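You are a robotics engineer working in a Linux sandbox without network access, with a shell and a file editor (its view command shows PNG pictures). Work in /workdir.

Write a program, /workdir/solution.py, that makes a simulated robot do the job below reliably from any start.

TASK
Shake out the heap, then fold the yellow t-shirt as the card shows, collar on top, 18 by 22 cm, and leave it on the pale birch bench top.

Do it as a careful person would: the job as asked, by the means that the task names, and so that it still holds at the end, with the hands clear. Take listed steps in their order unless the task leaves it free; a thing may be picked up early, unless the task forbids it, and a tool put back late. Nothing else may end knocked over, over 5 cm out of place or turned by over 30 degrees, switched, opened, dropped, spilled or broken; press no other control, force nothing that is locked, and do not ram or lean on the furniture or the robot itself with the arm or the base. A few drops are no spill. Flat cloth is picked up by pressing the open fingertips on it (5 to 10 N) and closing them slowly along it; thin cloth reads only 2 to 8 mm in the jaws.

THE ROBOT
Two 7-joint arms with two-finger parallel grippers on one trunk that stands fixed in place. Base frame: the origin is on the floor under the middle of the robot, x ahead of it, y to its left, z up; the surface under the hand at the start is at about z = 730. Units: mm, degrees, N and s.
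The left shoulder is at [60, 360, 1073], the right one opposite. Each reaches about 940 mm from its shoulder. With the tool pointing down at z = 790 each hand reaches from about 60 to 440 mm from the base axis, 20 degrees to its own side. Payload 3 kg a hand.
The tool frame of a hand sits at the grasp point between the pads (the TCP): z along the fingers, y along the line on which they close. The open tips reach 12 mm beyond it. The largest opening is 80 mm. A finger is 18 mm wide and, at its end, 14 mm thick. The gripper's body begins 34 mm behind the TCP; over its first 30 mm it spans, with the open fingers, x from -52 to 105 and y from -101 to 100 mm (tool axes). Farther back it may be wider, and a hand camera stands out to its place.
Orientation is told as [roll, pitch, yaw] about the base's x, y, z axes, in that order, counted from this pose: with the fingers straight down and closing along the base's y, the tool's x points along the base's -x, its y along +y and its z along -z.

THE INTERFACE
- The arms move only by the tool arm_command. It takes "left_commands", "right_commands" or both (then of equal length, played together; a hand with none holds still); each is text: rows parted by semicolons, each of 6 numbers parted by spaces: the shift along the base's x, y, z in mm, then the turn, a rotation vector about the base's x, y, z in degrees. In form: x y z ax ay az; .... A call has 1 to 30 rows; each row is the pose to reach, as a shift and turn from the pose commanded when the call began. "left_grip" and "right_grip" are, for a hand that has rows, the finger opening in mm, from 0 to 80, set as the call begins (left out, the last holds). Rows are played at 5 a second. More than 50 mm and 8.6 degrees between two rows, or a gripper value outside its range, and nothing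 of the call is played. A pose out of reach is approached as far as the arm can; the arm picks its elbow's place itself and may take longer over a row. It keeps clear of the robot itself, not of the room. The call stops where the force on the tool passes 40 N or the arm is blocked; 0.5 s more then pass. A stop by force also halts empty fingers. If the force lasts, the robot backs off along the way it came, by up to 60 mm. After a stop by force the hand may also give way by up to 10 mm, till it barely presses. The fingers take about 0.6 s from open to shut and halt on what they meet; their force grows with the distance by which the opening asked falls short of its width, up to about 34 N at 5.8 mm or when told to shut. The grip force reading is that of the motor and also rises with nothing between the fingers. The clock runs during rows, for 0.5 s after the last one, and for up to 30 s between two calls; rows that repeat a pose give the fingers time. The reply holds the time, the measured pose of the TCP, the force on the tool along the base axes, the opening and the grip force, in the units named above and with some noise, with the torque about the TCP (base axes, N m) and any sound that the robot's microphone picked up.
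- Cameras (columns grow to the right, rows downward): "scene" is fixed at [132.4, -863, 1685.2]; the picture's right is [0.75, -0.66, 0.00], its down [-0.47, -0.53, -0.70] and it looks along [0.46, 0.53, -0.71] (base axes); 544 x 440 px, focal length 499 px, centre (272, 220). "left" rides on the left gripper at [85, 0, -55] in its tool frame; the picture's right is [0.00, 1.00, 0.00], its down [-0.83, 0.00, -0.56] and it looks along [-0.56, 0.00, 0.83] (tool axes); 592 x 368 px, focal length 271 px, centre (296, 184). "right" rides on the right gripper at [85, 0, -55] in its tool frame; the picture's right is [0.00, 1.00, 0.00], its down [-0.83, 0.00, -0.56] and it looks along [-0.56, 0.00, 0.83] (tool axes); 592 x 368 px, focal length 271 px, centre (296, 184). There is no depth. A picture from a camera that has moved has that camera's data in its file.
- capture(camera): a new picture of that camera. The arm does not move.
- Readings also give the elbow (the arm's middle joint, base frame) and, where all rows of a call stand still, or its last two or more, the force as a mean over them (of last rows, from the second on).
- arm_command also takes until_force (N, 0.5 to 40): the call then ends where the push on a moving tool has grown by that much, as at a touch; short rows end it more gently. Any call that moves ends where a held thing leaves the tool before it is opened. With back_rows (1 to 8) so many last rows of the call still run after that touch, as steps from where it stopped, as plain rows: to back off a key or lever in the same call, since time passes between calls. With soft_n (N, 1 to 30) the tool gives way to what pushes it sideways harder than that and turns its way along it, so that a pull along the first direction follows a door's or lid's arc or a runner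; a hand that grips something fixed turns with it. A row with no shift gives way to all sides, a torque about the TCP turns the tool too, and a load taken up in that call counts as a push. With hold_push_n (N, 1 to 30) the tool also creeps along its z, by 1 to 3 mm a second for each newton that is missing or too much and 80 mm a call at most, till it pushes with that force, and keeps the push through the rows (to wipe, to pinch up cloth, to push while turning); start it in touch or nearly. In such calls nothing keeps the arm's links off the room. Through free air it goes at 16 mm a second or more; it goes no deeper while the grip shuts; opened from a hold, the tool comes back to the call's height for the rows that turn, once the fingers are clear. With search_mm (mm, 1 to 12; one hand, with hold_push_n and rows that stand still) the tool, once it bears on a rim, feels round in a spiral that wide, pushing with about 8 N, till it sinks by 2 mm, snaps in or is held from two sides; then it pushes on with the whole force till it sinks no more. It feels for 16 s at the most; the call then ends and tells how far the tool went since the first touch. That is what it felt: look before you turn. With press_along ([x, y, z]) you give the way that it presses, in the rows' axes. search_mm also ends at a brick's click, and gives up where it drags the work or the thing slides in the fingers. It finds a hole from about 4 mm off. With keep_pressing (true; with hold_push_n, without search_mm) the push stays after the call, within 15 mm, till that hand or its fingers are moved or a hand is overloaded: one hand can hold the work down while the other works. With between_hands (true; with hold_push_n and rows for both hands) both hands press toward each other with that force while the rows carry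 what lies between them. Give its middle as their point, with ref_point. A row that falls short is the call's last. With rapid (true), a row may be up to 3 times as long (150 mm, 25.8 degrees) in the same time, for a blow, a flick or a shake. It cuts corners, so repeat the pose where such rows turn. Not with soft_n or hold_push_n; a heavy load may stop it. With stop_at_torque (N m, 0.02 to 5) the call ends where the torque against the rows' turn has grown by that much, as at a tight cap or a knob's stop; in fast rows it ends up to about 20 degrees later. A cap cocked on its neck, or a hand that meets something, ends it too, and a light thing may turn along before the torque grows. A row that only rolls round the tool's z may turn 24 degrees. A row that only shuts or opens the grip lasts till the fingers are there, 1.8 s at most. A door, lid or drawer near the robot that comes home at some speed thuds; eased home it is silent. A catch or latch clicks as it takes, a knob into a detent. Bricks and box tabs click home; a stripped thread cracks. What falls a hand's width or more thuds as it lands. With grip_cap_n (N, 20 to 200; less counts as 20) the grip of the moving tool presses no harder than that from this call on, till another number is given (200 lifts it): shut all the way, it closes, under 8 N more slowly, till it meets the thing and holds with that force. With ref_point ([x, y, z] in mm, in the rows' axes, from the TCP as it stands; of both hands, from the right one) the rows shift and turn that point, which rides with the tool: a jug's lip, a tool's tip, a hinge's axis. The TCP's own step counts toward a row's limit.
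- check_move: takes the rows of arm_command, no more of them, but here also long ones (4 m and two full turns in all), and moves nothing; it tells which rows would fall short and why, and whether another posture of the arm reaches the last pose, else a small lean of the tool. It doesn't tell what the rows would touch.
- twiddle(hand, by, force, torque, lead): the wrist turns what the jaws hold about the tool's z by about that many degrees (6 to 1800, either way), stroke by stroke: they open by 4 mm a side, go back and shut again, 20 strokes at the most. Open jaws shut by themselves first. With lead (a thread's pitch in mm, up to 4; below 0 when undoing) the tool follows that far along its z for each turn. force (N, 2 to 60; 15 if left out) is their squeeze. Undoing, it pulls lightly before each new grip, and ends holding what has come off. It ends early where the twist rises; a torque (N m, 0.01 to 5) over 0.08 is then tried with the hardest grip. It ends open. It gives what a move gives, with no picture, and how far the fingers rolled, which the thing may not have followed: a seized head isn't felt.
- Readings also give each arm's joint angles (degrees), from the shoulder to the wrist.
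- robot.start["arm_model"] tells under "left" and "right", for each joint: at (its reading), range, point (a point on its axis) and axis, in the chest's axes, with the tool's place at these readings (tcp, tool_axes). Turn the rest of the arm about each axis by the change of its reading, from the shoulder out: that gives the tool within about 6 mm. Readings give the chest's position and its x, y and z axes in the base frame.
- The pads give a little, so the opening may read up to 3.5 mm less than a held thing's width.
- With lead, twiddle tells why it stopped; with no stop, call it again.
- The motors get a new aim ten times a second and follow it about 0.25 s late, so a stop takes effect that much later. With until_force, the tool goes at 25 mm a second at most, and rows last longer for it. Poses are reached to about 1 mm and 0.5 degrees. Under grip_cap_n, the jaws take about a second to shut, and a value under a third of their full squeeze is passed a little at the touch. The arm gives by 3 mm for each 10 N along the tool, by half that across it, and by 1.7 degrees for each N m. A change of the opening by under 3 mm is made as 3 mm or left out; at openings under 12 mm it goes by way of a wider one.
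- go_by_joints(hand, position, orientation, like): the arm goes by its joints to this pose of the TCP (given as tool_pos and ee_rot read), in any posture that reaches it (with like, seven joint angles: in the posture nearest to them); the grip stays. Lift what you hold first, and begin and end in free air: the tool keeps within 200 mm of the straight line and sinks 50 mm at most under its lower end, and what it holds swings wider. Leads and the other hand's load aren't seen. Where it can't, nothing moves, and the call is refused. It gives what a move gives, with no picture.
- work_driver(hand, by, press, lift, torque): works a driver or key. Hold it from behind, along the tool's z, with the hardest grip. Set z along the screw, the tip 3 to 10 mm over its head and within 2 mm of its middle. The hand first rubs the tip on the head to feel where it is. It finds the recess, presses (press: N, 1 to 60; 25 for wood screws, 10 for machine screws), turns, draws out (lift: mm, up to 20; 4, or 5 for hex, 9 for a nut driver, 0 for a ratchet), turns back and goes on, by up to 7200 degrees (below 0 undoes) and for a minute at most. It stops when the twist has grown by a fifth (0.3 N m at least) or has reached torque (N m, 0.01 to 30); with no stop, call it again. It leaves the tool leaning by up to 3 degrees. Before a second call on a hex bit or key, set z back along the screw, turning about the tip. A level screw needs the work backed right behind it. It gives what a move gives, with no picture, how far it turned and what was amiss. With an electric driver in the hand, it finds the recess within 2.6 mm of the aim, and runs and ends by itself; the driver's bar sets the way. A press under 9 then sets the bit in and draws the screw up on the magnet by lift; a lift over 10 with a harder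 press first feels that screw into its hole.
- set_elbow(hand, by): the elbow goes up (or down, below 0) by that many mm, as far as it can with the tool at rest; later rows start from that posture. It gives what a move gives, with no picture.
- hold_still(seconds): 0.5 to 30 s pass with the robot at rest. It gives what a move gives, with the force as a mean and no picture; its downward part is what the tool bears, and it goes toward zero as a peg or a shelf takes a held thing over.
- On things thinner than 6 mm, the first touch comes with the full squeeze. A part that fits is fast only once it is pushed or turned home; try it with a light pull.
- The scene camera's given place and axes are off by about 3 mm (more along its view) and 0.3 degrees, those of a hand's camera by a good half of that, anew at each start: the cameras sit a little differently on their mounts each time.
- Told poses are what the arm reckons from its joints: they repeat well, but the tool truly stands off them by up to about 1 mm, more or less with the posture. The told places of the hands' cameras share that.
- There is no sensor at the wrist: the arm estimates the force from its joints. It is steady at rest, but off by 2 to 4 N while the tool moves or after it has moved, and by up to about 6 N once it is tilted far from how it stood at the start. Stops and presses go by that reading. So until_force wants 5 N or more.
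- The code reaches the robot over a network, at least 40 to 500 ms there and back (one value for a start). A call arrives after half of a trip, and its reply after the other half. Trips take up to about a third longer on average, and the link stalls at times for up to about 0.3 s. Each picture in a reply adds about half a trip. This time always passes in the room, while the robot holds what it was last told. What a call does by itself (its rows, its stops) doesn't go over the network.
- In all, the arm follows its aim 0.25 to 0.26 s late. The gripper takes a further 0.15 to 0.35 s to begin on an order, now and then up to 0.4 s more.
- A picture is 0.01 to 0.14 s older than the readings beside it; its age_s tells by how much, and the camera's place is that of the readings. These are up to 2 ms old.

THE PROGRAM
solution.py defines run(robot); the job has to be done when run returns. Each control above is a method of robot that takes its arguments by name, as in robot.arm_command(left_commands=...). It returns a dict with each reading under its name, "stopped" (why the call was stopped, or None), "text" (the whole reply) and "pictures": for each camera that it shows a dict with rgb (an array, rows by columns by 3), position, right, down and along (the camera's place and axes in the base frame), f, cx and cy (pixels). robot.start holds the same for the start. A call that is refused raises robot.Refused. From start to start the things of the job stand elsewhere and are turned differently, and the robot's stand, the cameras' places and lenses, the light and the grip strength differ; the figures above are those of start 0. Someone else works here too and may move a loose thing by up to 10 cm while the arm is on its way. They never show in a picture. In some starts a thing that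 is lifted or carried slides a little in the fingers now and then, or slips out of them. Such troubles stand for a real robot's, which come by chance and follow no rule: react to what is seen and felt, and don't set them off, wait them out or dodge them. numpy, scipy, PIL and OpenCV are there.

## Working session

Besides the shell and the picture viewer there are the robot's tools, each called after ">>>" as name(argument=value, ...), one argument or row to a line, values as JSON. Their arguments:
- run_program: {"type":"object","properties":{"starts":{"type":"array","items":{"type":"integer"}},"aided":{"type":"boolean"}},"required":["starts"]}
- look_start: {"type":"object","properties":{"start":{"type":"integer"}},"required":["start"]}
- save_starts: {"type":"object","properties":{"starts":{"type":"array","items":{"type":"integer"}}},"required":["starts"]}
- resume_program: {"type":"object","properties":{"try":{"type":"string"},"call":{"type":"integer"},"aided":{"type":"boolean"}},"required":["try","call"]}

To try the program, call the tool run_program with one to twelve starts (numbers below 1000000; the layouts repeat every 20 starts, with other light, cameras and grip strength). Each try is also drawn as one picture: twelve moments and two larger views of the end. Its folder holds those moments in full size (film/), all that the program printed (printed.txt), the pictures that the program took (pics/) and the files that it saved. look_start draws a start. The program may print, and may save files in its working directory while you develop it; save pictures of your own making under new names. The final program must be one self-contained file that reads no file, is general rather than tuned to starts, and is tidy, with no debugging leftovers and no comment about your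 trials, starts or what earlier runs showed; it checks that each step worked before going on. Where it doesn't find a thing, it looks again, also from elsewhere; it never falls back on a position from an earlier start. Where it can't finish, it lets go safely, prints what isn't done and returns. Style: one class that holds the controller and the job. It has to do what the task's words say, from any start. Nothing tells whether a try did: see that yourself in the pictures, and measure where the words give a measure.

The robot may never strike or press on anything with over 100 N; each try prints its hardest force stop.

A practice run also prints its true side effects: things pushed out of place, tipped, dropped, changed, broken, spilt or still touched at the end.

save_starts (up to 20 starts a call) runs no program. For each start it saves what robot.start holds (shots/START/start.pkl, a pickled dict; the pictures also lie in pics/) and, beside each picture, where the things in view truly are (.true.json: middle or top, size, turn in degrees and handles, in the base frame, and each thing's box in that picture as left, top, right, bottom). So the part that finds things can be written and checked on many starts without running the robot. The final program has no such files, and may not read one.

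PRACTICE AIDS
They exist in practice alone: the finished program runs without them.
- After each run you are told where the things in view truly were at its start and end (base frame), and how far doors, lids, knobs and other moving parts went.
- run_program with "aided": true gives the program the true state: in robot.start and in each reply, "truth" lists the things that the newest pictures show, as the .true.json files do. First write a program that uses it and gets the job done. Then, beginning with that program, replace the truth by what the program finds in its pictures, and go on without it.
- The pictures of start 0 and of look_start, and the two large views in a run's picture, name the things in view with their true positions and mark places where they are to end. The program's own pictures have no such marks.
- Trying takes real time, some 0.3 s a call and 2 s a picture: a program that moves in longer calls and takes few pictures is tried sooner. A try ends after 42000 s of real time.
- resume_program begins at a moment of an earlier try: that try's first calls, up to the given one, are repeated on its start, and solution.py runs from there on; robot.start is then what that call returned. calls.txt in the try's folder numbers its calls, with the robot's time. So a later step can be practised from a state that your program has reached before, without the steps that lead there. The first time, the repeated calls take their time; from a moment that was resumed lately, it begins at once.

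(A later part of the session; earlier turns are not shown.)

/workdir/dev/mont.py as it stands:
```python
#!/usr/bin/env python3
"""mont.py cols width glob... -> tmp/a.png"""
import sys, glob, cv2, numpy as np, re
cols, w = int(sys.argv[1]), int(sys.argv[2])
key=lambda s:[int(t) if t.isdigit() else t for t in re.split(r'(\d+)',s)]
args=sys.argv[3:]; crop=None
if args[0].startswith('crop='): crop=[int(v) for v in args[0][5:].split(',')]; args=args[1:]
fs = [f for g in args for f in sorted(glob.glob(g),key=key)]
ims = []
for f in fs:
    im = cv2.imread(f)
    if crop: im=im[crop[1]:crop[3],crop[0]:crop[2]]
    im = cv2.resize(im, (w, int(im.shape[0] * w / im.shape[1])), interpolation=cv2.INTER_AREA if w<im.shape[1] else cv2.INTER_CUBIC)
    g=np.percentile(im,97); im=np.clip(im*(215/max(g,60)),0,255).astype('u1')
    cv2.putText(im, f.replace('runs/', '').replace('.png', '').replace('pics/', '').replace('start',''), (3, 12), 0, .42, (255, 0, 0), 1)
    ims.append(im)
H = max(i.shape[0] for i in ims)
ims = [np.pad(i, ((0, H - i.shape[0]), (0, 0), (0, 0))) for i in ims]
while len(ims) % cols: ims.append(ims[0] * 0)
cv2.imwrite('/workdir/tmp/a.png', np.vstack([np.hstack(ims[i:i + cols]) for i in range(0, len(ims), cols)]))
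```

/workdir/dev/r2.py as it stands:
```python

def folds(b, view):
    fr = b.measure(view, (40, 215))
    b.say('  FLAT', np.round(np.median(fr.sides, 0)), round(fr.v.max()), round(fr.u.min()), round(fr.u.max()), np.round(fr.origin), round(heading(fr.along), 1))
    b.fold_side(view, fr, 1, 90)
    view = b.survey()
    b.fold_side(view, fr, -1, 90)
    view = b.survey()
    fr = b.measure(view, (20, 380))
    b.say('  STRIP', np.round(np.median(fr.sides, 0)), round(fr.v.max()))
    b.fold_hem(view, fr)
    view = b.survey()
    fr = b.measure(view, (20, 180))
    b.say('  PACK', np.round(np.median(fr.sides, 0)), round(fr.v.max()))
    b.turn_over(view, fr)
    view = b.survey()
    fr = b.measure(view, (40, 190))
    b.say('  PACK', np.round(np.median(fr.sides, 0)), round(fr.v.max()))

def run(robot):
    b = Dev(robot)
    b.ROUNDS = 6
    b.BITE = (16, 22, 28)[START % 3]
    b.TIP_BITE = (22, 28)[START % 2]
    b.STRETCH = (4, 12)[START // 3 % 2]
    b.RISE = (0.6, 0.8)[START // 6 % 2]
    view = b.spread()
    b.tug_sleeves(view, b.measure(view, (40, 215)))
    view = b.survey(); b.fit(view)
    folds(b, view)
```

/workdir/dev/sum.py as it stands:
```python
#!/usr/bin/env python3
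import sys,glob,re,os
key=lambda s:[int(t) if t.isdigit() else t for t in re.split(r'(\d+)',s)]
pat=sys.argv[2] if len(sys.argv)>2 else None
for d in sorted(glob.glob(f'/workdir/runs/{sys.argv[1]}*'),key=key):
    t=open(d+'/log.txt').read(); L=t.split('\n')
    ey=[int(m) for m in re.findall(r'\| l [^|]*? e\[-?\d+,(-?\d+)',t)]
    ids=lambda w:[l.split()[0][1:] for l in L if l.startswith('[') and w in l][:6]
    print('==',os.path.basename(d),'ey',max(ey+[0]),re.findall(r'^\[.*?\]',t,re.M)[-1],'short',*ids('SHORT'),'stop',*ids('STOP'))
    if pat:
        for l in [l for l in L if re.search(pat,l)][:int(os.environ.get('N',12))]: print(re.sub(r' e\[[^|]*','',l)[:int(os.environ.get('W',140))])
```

View /workdir/tmp/a.png

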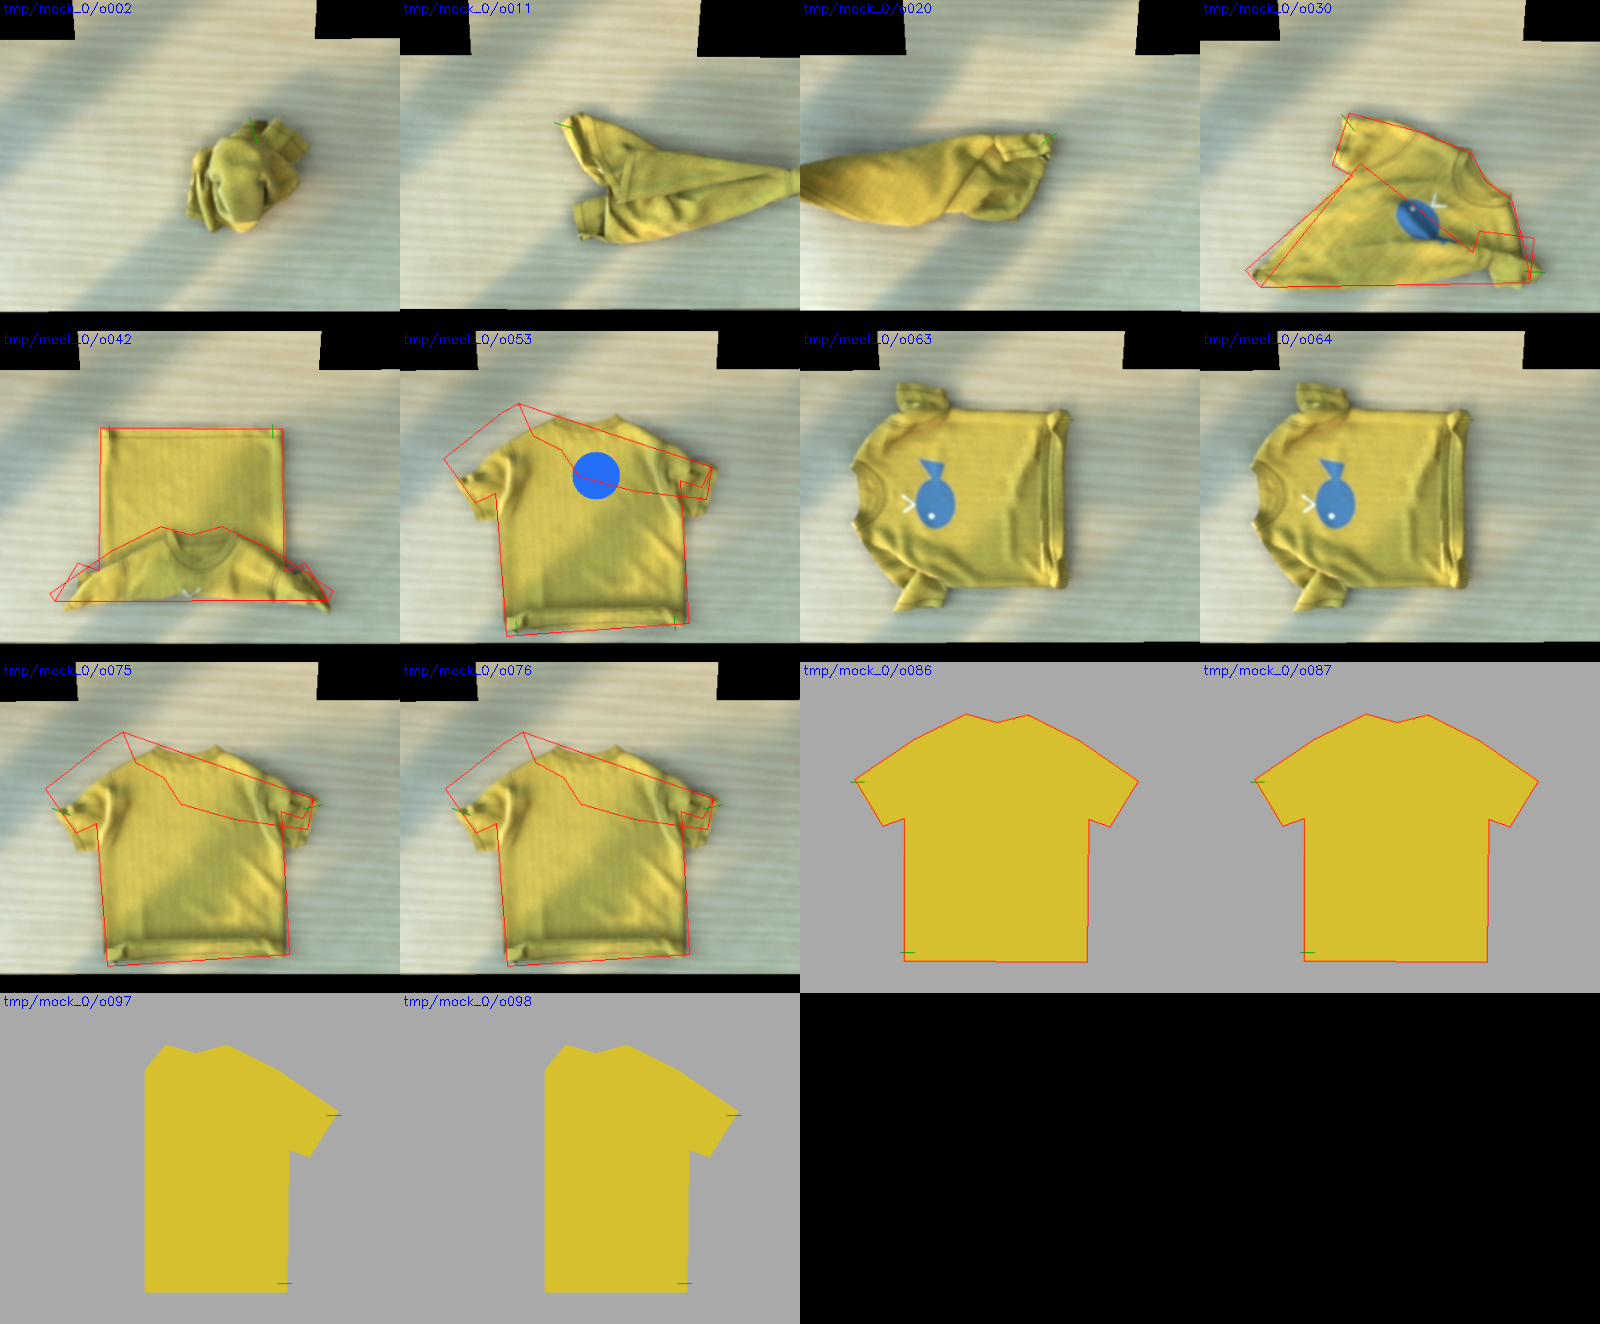

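>>> run_program(
  starts=[0,1,2,3,4,5,6,7,8,9,10,11],
  aided=true,
)

```text
start 0: the program ran to its end; ended at 271 s after 137 calls; force stops 0; side effects: none; picture: runs/011_start0/film.png
truly, at the start (base frame, mm): pale birch bench top top [650.0, -30.0, 730.0], turned -90.0 degrees; yellow t-shirt middle [487.0, -99.0, 762.0], its own corners (two of the hem, then the upper outer ends) [[566.0, -95.0, 731.0], [494.0, -104.0, 731.0], [438.0, -1.0, 731.0], [542.0, -176.0, 731.0]], the middle of its top edge [403.0, -77.0, 735.0], 21% lying open; folding card middle [905.0, -131.0, 863.0], turned -84.0 degrees
truly, at the end (base frame, mm): pale birch bench top top [650.0, -30.0, 730.0], turned -90.0 degrees; yellow t-shirt middle [554.0, -1.0, 741.0], its own corners (two of the hem, then the upper outer ends) [[476.0, -92.0, 737.0], [483.0, 62.0, 744.0], [503.0, -39.0, 744.0], [523.0, 13.0, 735.0]], the middle of its top edge [432.0, -4.0, 732.0], 32% lying open

start 1: the program ran to its end; ended at 270 s after 137 calls; force stops 0; side effects: none; picture: runs/011_start1/film.png
truly, at the start (base frame, mm): pale birch bench top top [650.0, -30.0, 730.0], turned -90.0 degrees; yellow t-shirt middle [487.0, -99.0, 762.0], its own corners (two of the hem, then the upper outer ends) [[566.0, -95.0, 731.0], [494.0, -104.0, 731.0], [438.0, -1.0, 731.0], [542.0, -176.0, 731.0]], the middle of its top edge [403.0, -77.0, 735.0], 21% lying open; folding card middle [902.0, -67.0, 863.0], turned -99.0 degrees
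truly, at the end (base frame, mm): pale birch bench top top [650.0, -30.0, 730.0], turned -90.0 degrees; yellow t-shirt middle [556.0, 10.0, 743.0], its own corners (two of the hem, then the upper outer ends) [[476.0, -77.0, 734.0], [513.0, 106.0, 736.0], [496.0, -20.0, 743.0], [515.0, 27.0, 735.0]], the middle of its top edge [430.0, 39.0, 732.0], 33% lying open; handle of the big window middle [244.0, 619.0, 1177.0], turned to 0.0 degrees (shut 0.0, open 90.0)
truly, parts that move: handle of the big window turns from 0 (shut) to 90 (open) degrees: 0 at the start, 0 to 0 on the way, 0 at the end

start 2: the program ran to its end; ended at 260 s after 138 calls; force stops 0; side effects: none; picture: runs/011_start2/film.png
truly, at the start (base frame, mm): pale birch bench top top [650.0, -30.0, 730.0], turned -90.0 degrees; yellow t-shirt middle [487.0, -99.0, 762.0], its own corners (two of the hem, then the upper outer ends) [[566.0, -95.0, 731.0], [494.0, -104.0, 731.0], [438.0, -1.0, 731.0], [542.0, -176.0, 731.0]], the middle of its top edge [403.0, -77.0, 735.0], 21% lying open; folding card middle [907.0, -26.0, 863.0], turned -85.0 degrees; handle of the big window middle [244.0, 619.0, 1177.0], turned to 0.0 degrees (shut 0.0, open 90.0)
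truly, at the end (base frame, mm): pale birch bench top top [650.0, -30.0, 730.0], turned -90.0 degrees; yellow t-shirt middle [564.0, -3.0, 743.0], its own corners (two of the hem, then the upper outer ends) [[486.0, -84.0, 734.0], [471.0, 44.0, 738.0], [524.0, -59.0, 751.0], [540.0, 19.0, 738.0]], the middle of its top edge [447.0, 3.0, 732.0], 29% lying open; handle of the big window middle [244.0, 619.0, 1177.0], turned to 0.0 degrees (shut 0.0, open 90.0)
truly, parts that move: handle of the big window turns from 0 (shut) to 90 (open) degrees: 0 at the start, 0 to 0 on the way, 0 at the end

start 3: the program ran to its end; ended at 299 s after 151 calls; force stops 0; side effects: none; picture: runs/011_start3/film.png
truly, at the start (base frame, mm): pale birch bench top top [650.0, -30.0, 730.0], turned -90.0 degrees; yellow t-shirt middle [493.0, -81.0, 762.0], its own corners (two of the hem, then the upper outer ends) [[414.0, -86.0, 731.0], [486.0, -77.0, 731.0], [542.0, -179.0, 731.0], [438.0, -4.0, 731.0]], the middle of its top edge [577.0, -103.0, 735.0], 20% lying open; folding card middle [923.0, -108.0, 863.0], turned -93.0 degrees
truly, at the end (base frame, mm): pale birch bench top top [650.0, -30.0, 730.0], turned -90.0 degrees; yellow t-shirt middle [455.0, 33.0, 736.0], its own corners (two of the hem, then the upper outer ends) [[670.0, -126.0, 736.0], [639.0, 198.0, 740.0], [343.0, 264.0, 733.0], [377.0, -205.0, 736.0]], the middle of its top edge [441.0, 45.0, 744.0], 72% lying open
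ERR Mishap('the shirt would not lie open')

start 4: the program ran to its end; ended at 250 s after 140 calls; force stops 0; side effects: none; picture: runs/011_start4/film.png
truly, at the start (base frame, mm): pale birch bench top top [650.0, -30.0, 730.0], turned -90.0 degrees; yellow t-shirt middle [487.0, -99.0, 762.0], its own corners (two of the hem, then the upper outer ends) [[566.0, -95.0, 731.0], [494.0, -104.0, 731.0], [438.0, -1.0, 731.0], [542.0, -176.0, 731.0]], the middle of its top edge [403.0, -77.0, 735.0], 21% lying open; folding card middle [920.0, -104.0, 863.0], turned -87.0 degrees
truly, at the end (base frame, mm): pale birch bench top top [650.0, -30.0, 730.0], turned -90.0 degrees; yellow t-shirt middle [559.0, -2.0, 742.0], its own corners (two of the hem, then the upper outer ends) [[475.0, -69.0, 737.0], [468.0, 68.0, 732.0], [518.0, -58.0, 745.0], [516.0, 36.0, 735.0]], the middle of its top edge [437.0, -6.0, 732.0], 30% lying open

start 5: the program ran to its end; ended at 250 s after 127 calls; force stops 0; side effects: none; picture: runs/011_start5/film.png
truly, at the start (base frame, mm): pale birch bench top top [650.0, -30.0, 730.0], turned -90.0 degrees; yellow t-shirt middle [493.0, -81.0, 762.0], its own corners (two of the hem, then the upper outer ends) [[414.0, -85.0, 731.0], [486.0, -76.0, 731.0], [542.0, -179.0, 731.0], [438.0, -4.0, 731.0]], the middle of its top edge [577.0, -103.0, 735.0], 20% lying open; folding card middle [908.0, -132.0, 863.0], turned -88.0 degrees
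truly, at the end (base frame, mm): pale birch bench top top [650.0, -30.0, 730.0], turned -90.0 degrees; yellow t-shirt middle [459.0, -20.0, 735.0], its own corners (two of the hem, then the upper outer ends) [[241.0, -135.0, 731.0], [250.0, 147.0, 740.0], [570.0, 154.0, 731.0], [508.0, -220.0, 731.0]], the middle of its top edge [657.0, -37.0, 732.0], 91% lying open
ERR Mishap('the shirt would not lie open')

start 6: the program ran to its end; ended at 215 s after 106 calls; force stops 0; side effects: none; picture: runs/011_start6/film.png
truly, at the start (base frame, mm): pale birch bench top top [650.0, -30.0, 730.0], turned -90.0 degrees; yellow t-shirt middle [493.0, -81.0, 762.0], its own corners (two of the hem, then the upper outer ends) [[414.0, -86.0, 731.0], [486.0, -77.0, 731.0], [542.0, -179.0, 731.0], [438.0, -4.0, 731.0]], the middle of its top edge [577.0, -103.0, 735.0], 20% lying open
truly, at the end (base frame, mm): pale birch bench top top [650.0, -30.0, 730.0], turned -90.0 degrees; yellow t-shirt middle [493.0, -2.0, 736.0], its own corners (two of the hem, then the upper outer ends) [[295.0, 128.0, 746.0], [271.0, -148.0, 738.0], [611.0, -225.0, 737.0], [581.0, 129.0, 731.0]], the middle of its top edge [677.0, 20.0, 732.0], 87% lying open
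Trying again: the left hand holds no cloth
ERR Mishap('the shirt would not lie open')

start 7: the program ran to its end; ended at 275 s after 137 calls; force stops 0; side effects: none; picture: runs/011_start7/film.png
truly, at the start (base frame, mm): pale birch bench top top [650.0, -30.0, 730.0], turned -90.0 degrees; yellow t-shirt middle [487.0, -99.0, 762.0], its own corners (two of the hem, then the upper outer ends) [[566.0, -95.0, 731.0], [494.0, -104.0, 731.0], [438.0, -1.0, 731.0], [542.0, -176.0, 731.0]], the middle of its top edge [403.0, -77.0, 735.0], 21% lying open; folding card middle [932.0, -107.0, 863.0], turned -91.0 degrees
truly, at the end (base frame, mm): pale birch bench top top [650.0, -30.0, 730.0], turned -90.0 degrees; yellow t-shirt middle [562.0, 5.0, 742.0], its own corners (two of the hem, then the upper outer ends) [[473.0, -63.0, 732.0], [470.0, 77.0, 738.0], [542.0, -44.0, 754.0], [524.0, 42.0, 736.0]], the middle of its top edge [445.0, 28.0, 732.0], 29% lying open

start 8: the program ran to its end; ended at 278 s after 145 calls; force stops 0; side effects: none; picture: runs/011_start8/film.png
truly, at the start (base frame, mm): pale birch bench top top [650.0, -30.0, 730.0], turned -90.0 degrees; yellow t-shirt middle [493.0, -81.0, 762.0], its own corners (two of the hem, then the upper outer ends) [[414.0, -86.0, 731.0], [486.0, -77.0, 731.0], [542.0, -179.0, 731.0], [438.0, -4.0, 731.0]], the middle of its top edge [577.0, -103.0, 735.0], 20% lying open; folding card middle [924.0, -51.0, 863.0], turned -90.0 degrees
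truly, at the end (base frame, mm): pale birch bench top top [650.0, -30.0, 730.0], turned -90.0 degrees; yellow t-shirt middle [466.0, 4.0, 736.0], its own corners (two of the hem, then the upper outer ends) [[665.0, -158.0, 732.0], [663.0, 149.0, 734.0], [369.0, 245.0, 745.0], [383.0, -242.0, 741.0]], the middle of its top edge [464.0, 5.0, 737.0], 74% lying open
ERR Mishap('the shirt would not lie open')

start 9: the program ran to its end; ended at 207 s after 108 calls; force stops 0; side effects: none; picture: runs/011_start9/film.png
truly, at the start (base frame, mm): pale birch bench top top [650.0, -30.0, 730.0], turned -90.0 degrees; yellow t-shirt middle [487.0, -99.0, 762.0], its own corners (two of the hem, then the upper outer ends) [[566.0, -95.0, 731.0], [494.0, -104.0, 731.0], [438.0, -1.0, 731.0], [542.0, -176.0, 731.0]], the middle of its top edge [403.0, -77.0, 735.0], 21% lying open; folding card middle [916.0, -32.0, 863.0], turned -87.0 degrees
truly, at the end (base frame, mm): pale birch bench top top [650.0, -30.0, 730.0], turned -90.0 degrees; yellow t-shirt middle [452.0, -55.0, 739.0], its own corners (two of the hem, then the upper outer ends) [[569.0, -151.0, 732.0], [659.0, 77.0, 732.0], [379.0, 129.0, 755.0], [318.0, -196.0, 732.0]], the middle of its top edge [435.0, -71.0, 736.0], 61% lying open
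ERR Mishap('the shirt would not lie open')

start 10: the program ran to its end; ended at 278 s after 147 calls; force stops 0; side effects: none; picture: runs/011_start10/film.png
truly, at the start (base frame, mm): pale birch bench top top [650.0, -30.0, 730.0], turned -90.0 degrees; yellow t-shirt middle [493.0, -81.0, 762.0], its own corners (two of the hem, then the upper outer ends) [[414.0, -86.0, 731.0], [486.0, -77.0, 731.0], [542.0, -179.0, 731.0], [438.0, -4.0, 731.0]], the middle of its top edge [577.0, -103.0, 735.0], 20% lying open; folding card middle [912.0, -87.0, 863.0], turned -87.0 degrees
truly, at the end (base frame, mm): pale birch bench top top [650.0, -30.0, 730.0], turned -90.0 degrees; yellow t-shirt middle [461.0, -4.0, 735.0], its own corners (two of the hem, then the upper outer ends) [[654.0, -171.0, 732.0], [666.0, 153.0, 732.0], [378.0, 244.0, 737.0], [375.0, -242.0, 734.0]], the middle of its top edge [465.0, -4.0, 738.0], 73% lying open
ERR Mishap('the shirt would not lie open')

start 11: the program ran to its end; ended at 245 s after 110 calls; force stops 0; side effects: none; picture: runs/011_start11/film.png
truly, at the start (base frame, mm): pale birch bench top top [650.0, -30.0, 730.0], turned -90.0 degrees; yellow t-shirt middle [487.0, -99.0, 762.0], its own corners (two of the hem, then the upper outer ends) [[566.0, -95.0, 731.0], [494.0, -104.0, 731.0], [438.0, -1.0, 731.0], [542.0, -176.0, 731.0]], the middle of its top edge [403.0, -77.0, 735.0], 21% lying open; folding card middle [920.0, -106.0, 863.0], turned -93.0 degrees
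truly, at the end (base frame, mm): pale birch bench top top [650.0, -30.0, 730.0], turned -90.0 degrees; yellow t-shirt middle [484.0, -16.0, 737.0], its own corners (two of the hem, then the upper outer ends) [[258.0, -136.0, 732.0], [268.0, 134.0, 741.0], [600.0, 135.0, 731.0], [554.0, -151.0, 731.0]], the middle of its top edge [670.0, -31.0, 735.0], 84% lying open
ERR Mishap('the shirt would not lie open')
```

```bash
cd /workdir; F=$(for s in 0 1 2 4 7; do ls runs/011_start$s/o*.png | tail -6; done); python3 dev/mont.py 6 300 crop=170,20,550,380 $F; python3 dev/sum.py 011 'FLAT|STRIP|PACK|MISHAP|NOTE'
```

```text
== 011_start0 ey 407 [137 2032s t=270.6] short stop
  FLAT [-161.  161.] 426 -252 247 [285.   2.] -0.8
  STRIP [-96.  96.] 436
  PACK [-103.  101.] 220
  PACK [-108.  107.] 237
== 011_start1 ey 408 [137 2064s t=270.1] short stop
  FLAT [-162.  161.] 428 -244 253 [261.   1.] -1.7
  STRIP [-95.  95.] 435
  PACK [-98.  98.] 222
  PACK [-107.  107.] 237
== 011_start2 ey 405 [138 2132s t=260.0] short stop
  FLAT [-162.  162.] 424 -243 251 [263.  -5.] 2.4
  STRIP [-89.  90.] 433
  PACK [-94.  94.] 218
  PACK [-98.  99.] 231
== 011_start3 ey 405 [151 2618s t=298.4] short stop
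== 011_start4 ey 407 [140 1966s t=250.5] short stop
  FLAT [-161.  161.] 425 -247 247 [263.  -0.] 0.4
  STRIP [-91.  91.] 436
  PACK [-93.  93.] 213
  PACK [-102.  100.] 233
== 011_start5 ey 421 [127 1989s t=249.9] short stop
== 011_start6 ey 415 [106 1729s t=214.4] short stop
  MISHAP 90 the left hand holds no cloth
== 011_start7 ey 402 [137 2136s t=275.2] short stop
  FLAT [-159.  159.] 424 -244 253 [268.   9.] -3.1
  STRIP [-90.  90.] 437
  PACK [-95.  95.] 215
  PACK [-94.  96.] 226
== 011_start8 ey 397 [145 2376s t=277.6] short 7 stop
== 011_start9 ey 397 [108 1852s t=206.8] short stop
== 011_start10 ey 412 [147 2200s t=277.8] short 7 stop
== 011_start11 ey 369 [110 2030s t=244.9] short stop
```

View /workdir/tmp/a.png

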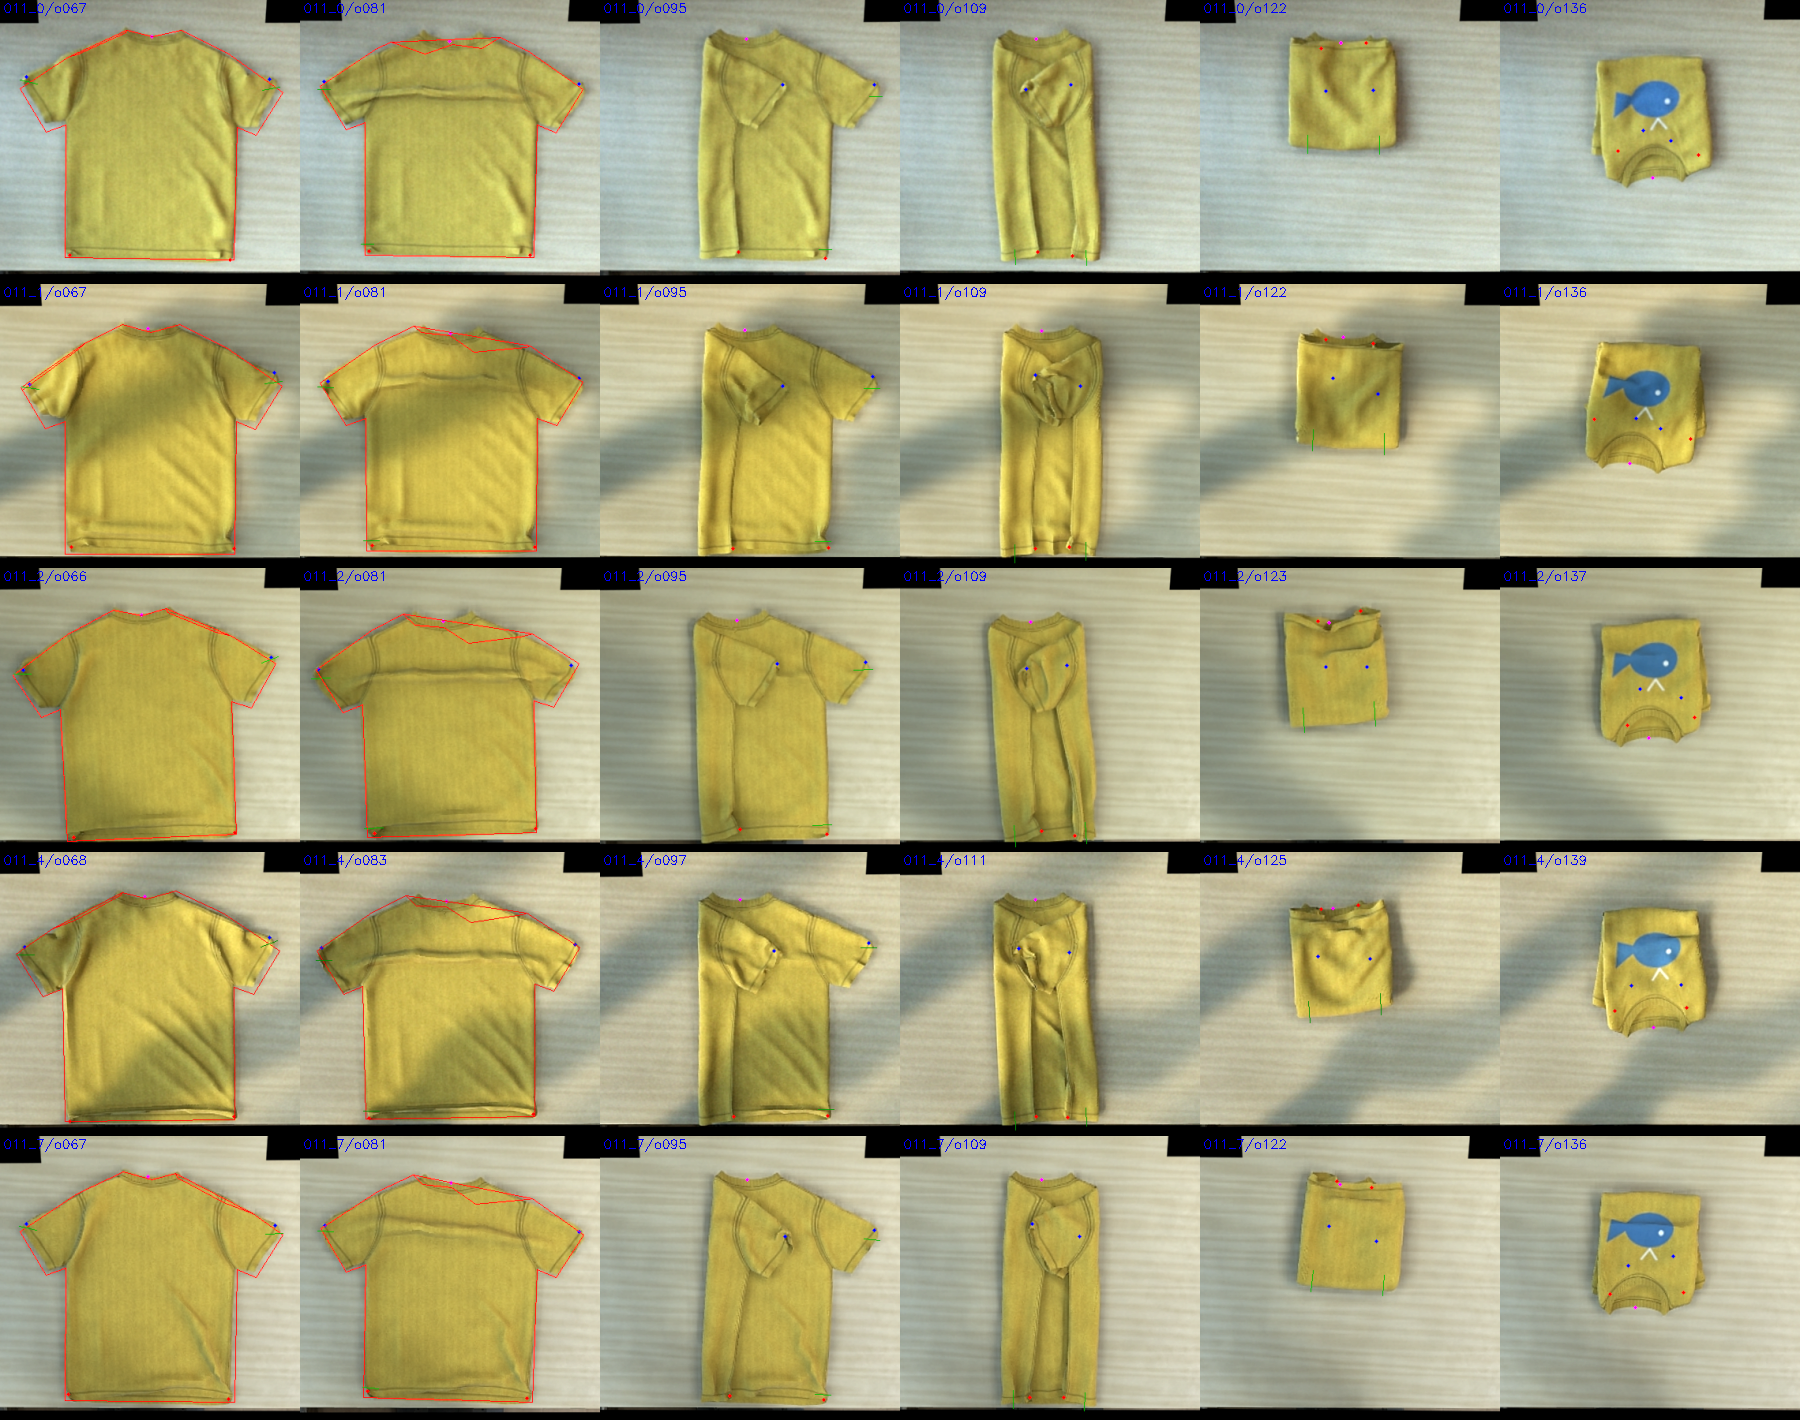

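```bash
cd /workdir; cat > dev/fitpics.sh <<'E'
#!/bin/bash
# fitpics.sh RUN cols starts... : maps at each FIT, one row a start
R=$1; C=$2; shift; shift
python3 - $R $C "$@" <<'P'
import sys,subprocess,cv2,numpy as np
R,C=sys.argv[1],int(sys.argv[2]); F=[]
cv2.imwrite('/workdir/tmp/0.png',np.zeros((390,760,3),'u1'))
for s in sys.argv[3:]:
    d=f'runs/{R}_start{s}'; L=[l.split() for l in open(d+'/log.txt') if 'FIT' in l]
    print(s,' | '.join(' '.join(l[1:4]) for l in L))
    f=[f'{d}/o{int(l[1]):03d}.png' for l in L]; F+=f+['tmp/0.png']*(-len(f)%C)
subprocess.run(['python3','dev/mont.py',str(C),str(min(1700//C,260)),'crop=150,10,570,385']+F)
P
E
chmod +x dev/fitpics.sh; dev/fitpics.sh 011 6 3 5 6 8 9 10 11
```

```text
3 5 1.574 4.114 | 39 0.079 0.537 | 55 0.051 0.385 | 70 0.043 0.048 | 106 0.325 0.866 | 140 0.094 0.597
5 5 1.643 4.215 | 39 0.083 0.517 | 56 0.048 0.427 | 70 0.076 0.111 | 86 0.138 0.465 | 100 0.161 0.284
6 5 1.59 4.158 | 39 0.077 0.573 | 55 0.073 0.392 | 69 0.057 0.077 | 84 0.127 0.471 | 96 0.119 0.513
8 4 1.603 4.174 | 38 0.074 0.559 | 53 0.049 0.412 | 67 0.04 0.047 | 99 0.342 0.935 | 134 0.105 0.505
9 4 1.636 4.201 | 38 0.094 0.516 | 54 0.047 0.418 | 69 0.07 0.108 | 84 0.139 0.469 | 98 0.071 0.126
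10 4 1.627 4.22 | 38 0.066 0.646 | 55 0.075 0.337 | 69 0.045 0.053 | 100 0.359 0.909 | 136 0.099 0.519
11 4 1.643 4.239 | 39 0.104 0.556 | 54 0.05 0.431 | 68 0.056 0.09 | 83 0.214 0.664 | 99 0.1 0.187Traceback (most recent call last):
  File "/workdir/dev/mont.py", line 17, in <module>
    H = max(i.shape[0] for i in ims)
ValueError: max() iterable argument is empty
```

View /workdir/tmp/a.png

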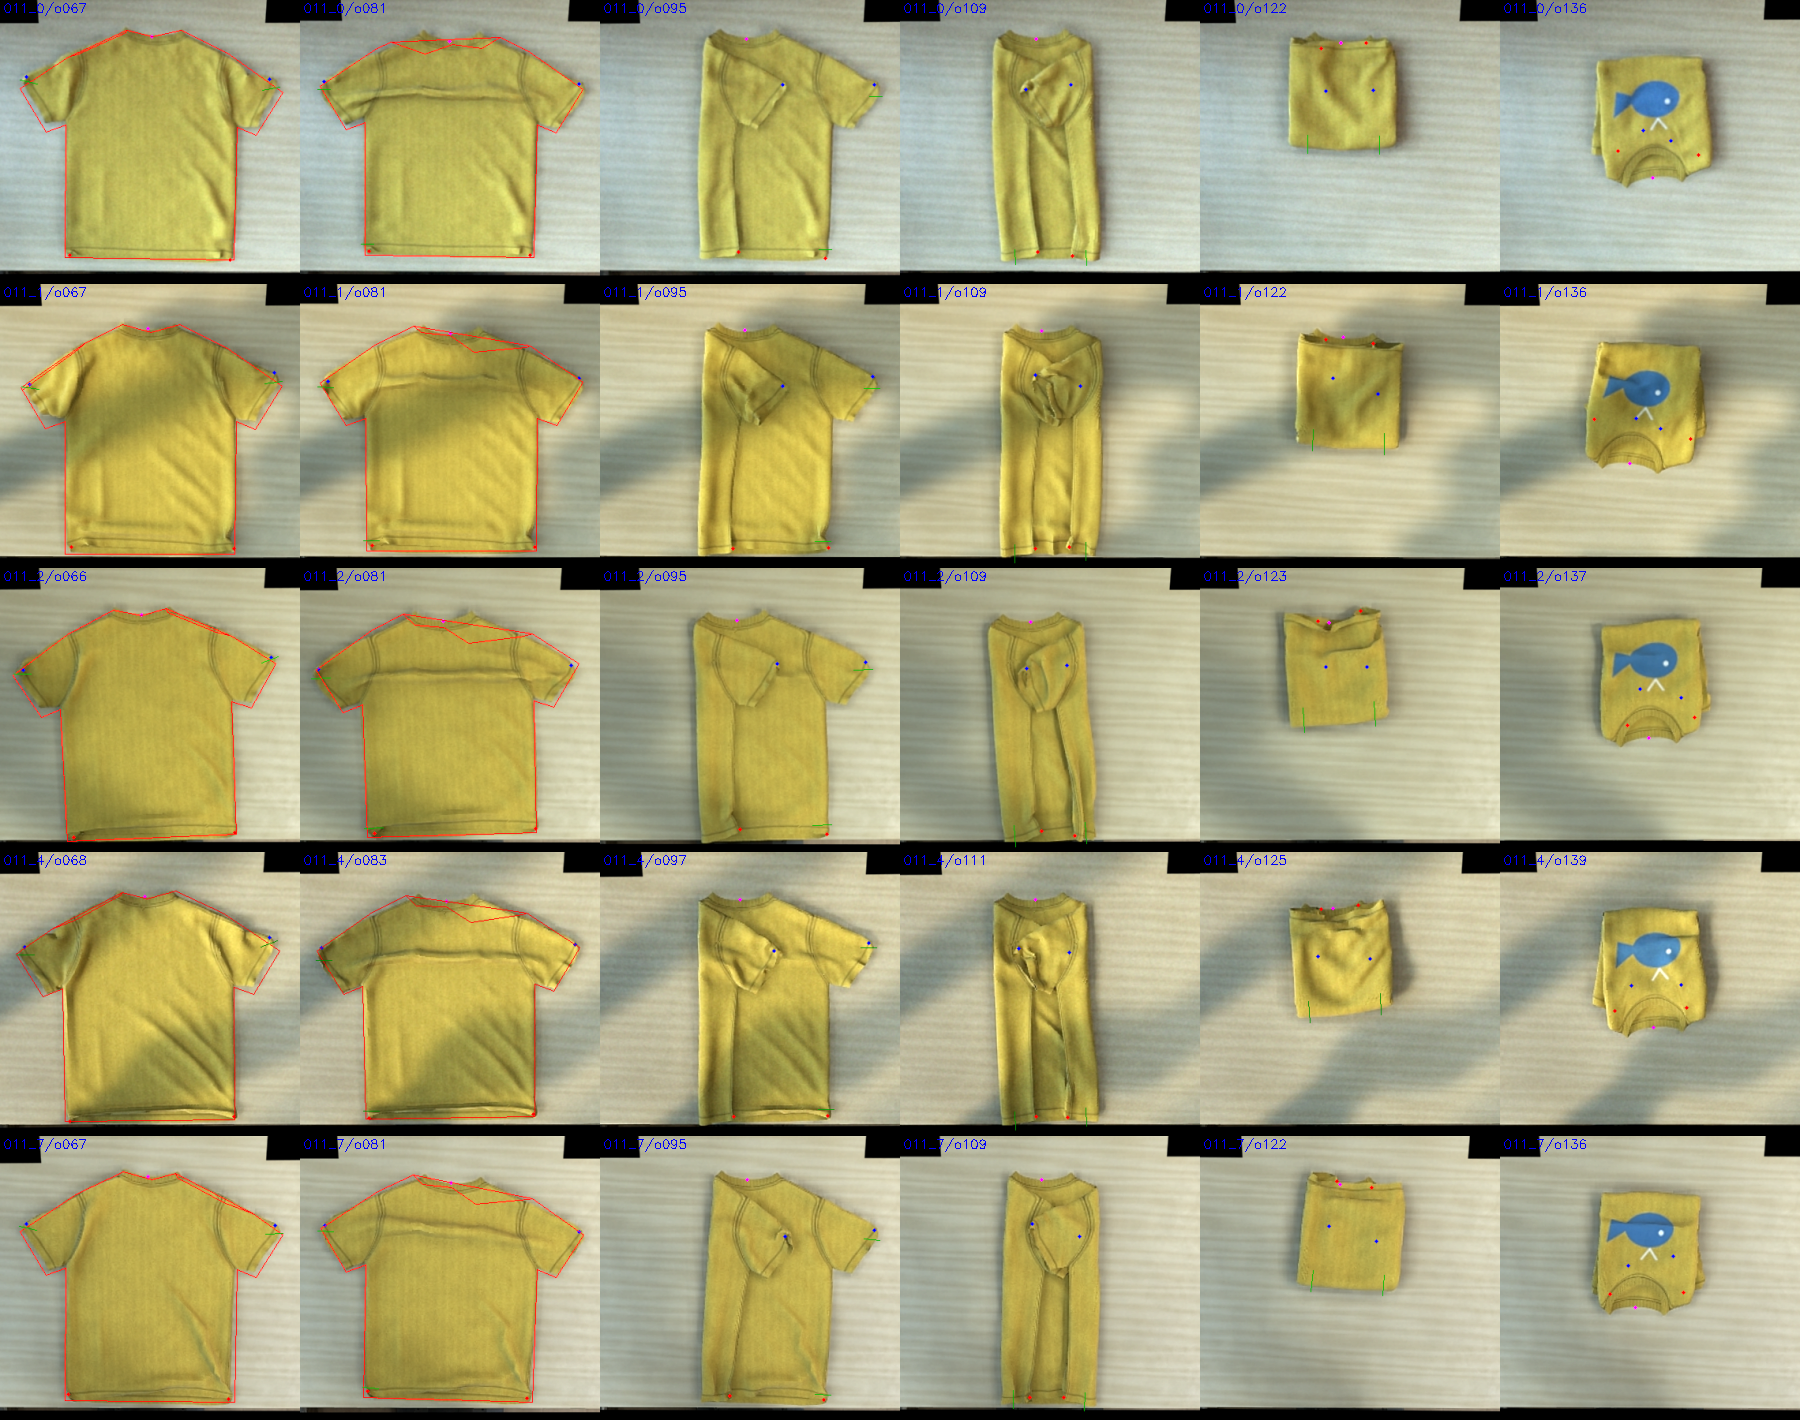

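```bash
cd /workdir; sed -i 's/o{int(l\[1\]):03d}/o{int(l[1])-1:03d}/; s/for l in L\]; F+=/for l in L][1:]; F+=/' dev/fitpics.sh; sed -i "s#^import sys, glob, cv2, numpy as np, re#import sys, glob, cv2, numpy as np, re, os\nif os.path.exists('/workdir/tmp/a.png'): os.remove('/workdir/tmp/a.png')#" dev/mont.py; sed -i 's/min(1700\/\/C,260)/min(1700\/\/C,230)/' dev/fitpics.sh; dev/fitpics.sh 011 5 3 5 6 8 9 10 11 >/dev/null
```

```text
(no output)
```

View /workdir/tmp/a.png

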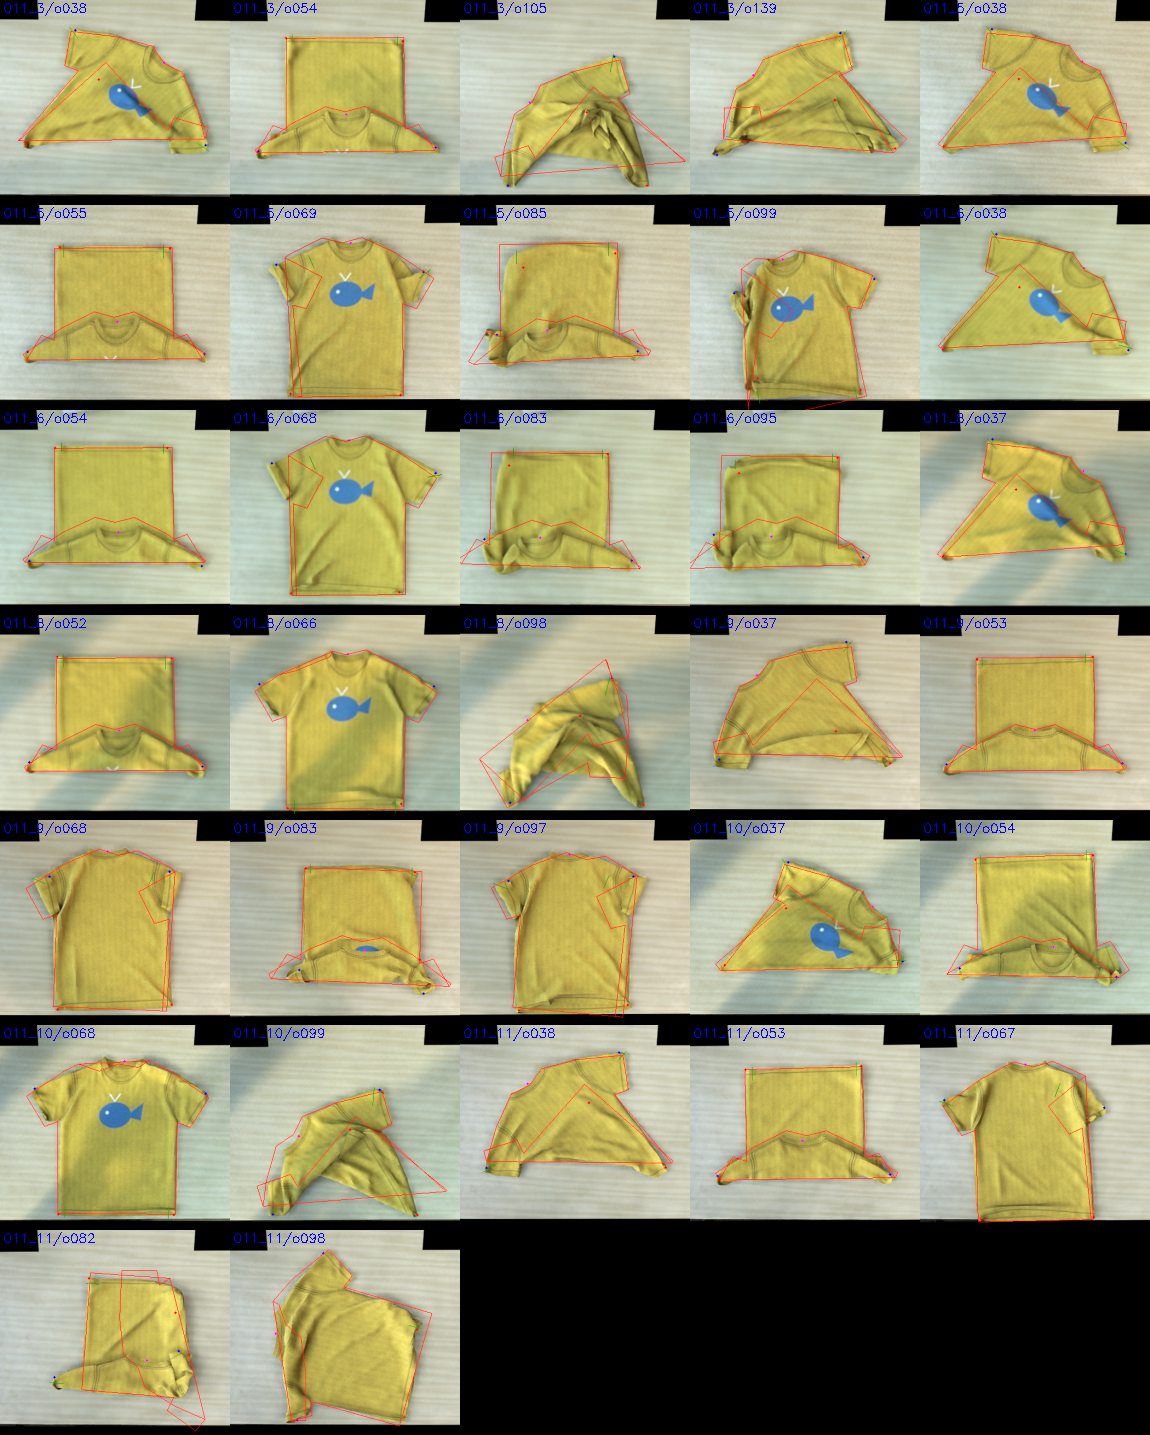

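```bash
cd /workdir; python3 dev/mont.py 5 300 crop=150,10,570,385 runs/011_start3/o0[78]*.png runs/011_start8/o0[78]*.png runs/011_start10/o0[78]*.png; grep -E '^\[(6[89]|[78][0-9]) ' runs/011_start8/log.txt | sed -E 's/ e\[[^|]*//g' | cut -c1-150; grep -E '^\[(6|7) ' runs/011_start8/log.txt | cut -c1-200
```

```text
[68 1401s t=126.6] pinch<pinch  | l [258,139,793] [0,0,-90] F-0.9 w35.8| r [261,-137,794] [0,0,89] F0.8 w35.8
[71 1407s t=128.2] pinch<pinch  | l [257,140,747] [0,0,-91] F-0.1 w35.8| r [262,-137,747] [0,0,90] F1.5 w35.8
[72 1419s t=129.6] pinch<pinch  | l [257,139,745] [0,0,-91] F2.9 w35.8| r [261,-137,744] [0,0,90] F6.7 w35.8
[73 1432s t=131.0] pinch<pinch  | l [258,139,745] [0,0,-91] F2.1 w35.8| r [262,-137,744] [0,0,90] F12.6 w35.6
[74 1445s t=132.4] pinch<pinch  | l [258,139,745] [0,0,-91] F6.4 w35.8| r [262,-137,744] [0,0,90] F7.1 w35.8
[75 1457s t=133.9] pinch<pinch  | l [258,139,745] [0,0,-91] F5.8 w2.8| r [262,-136,744] [0,0,90] F6.3 w2.5
[76 1523s t=140.2] carry<change_hands  | l [351,-50,746] [0,0,0] F1.0 w2.5| r [628,-50,747] [0,0,180] F2.8 w2.4
[77 1553s t=143.2] let_go<change_hands  | l [351,-70,843] [0,0,0] F-1.6 w29.5| r [627,-70,842] [0,0,180] F0.2 w30.4
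[78 1554s t=145.4] park<survey  | r [471,-330,1142] [0,0,30] F-0.8 w80.0
[79 1555s t=147.2] park<survey  | l [470,330,1143] [0,0,-30] F-1.9 w80.0
[80 t=149.0] joints right [2.0, -26.5, 1.8, 134.9, 0.8, 71.7, -26.8] None
[81 1558s t=150.6] look<survey  | r [546,0,1217] [0,23,0] F-0.3 w80.0
[83 1560s t=153.3] park<survey  | r [471,-328,1142] [0,0,30] F-0.5 w80.0
[84 1561s t=155.8] pinch<pinch  | r [349,-58,793] [0,0,0] F2.0 w36.0
[85 1563s t=158.4] pinch<pinch  | l [692,-46,794] [0,0,180] F-1.0 w36.5
[88 1579s t=160.5] pinch<pinch  | l [692,-45,746] [0,0,-180] F-1.8 w36.5| r [350,-55,748] [0,0,0] F0.7 w36.0
[89 1598s t=161.9] pinch<pinch  | l [693,-45,745] [0,0,-180] F7.3 w36.6| r [350,-54,744] [0,0,0] F7.2 w35.8
[7 51s t=9.8] pinch<pinch  | r [570,-102,755] [1,0,105] F21.0 w50.5 e[290,-253,1279] j3=2 j7=-77 SHORT8
```

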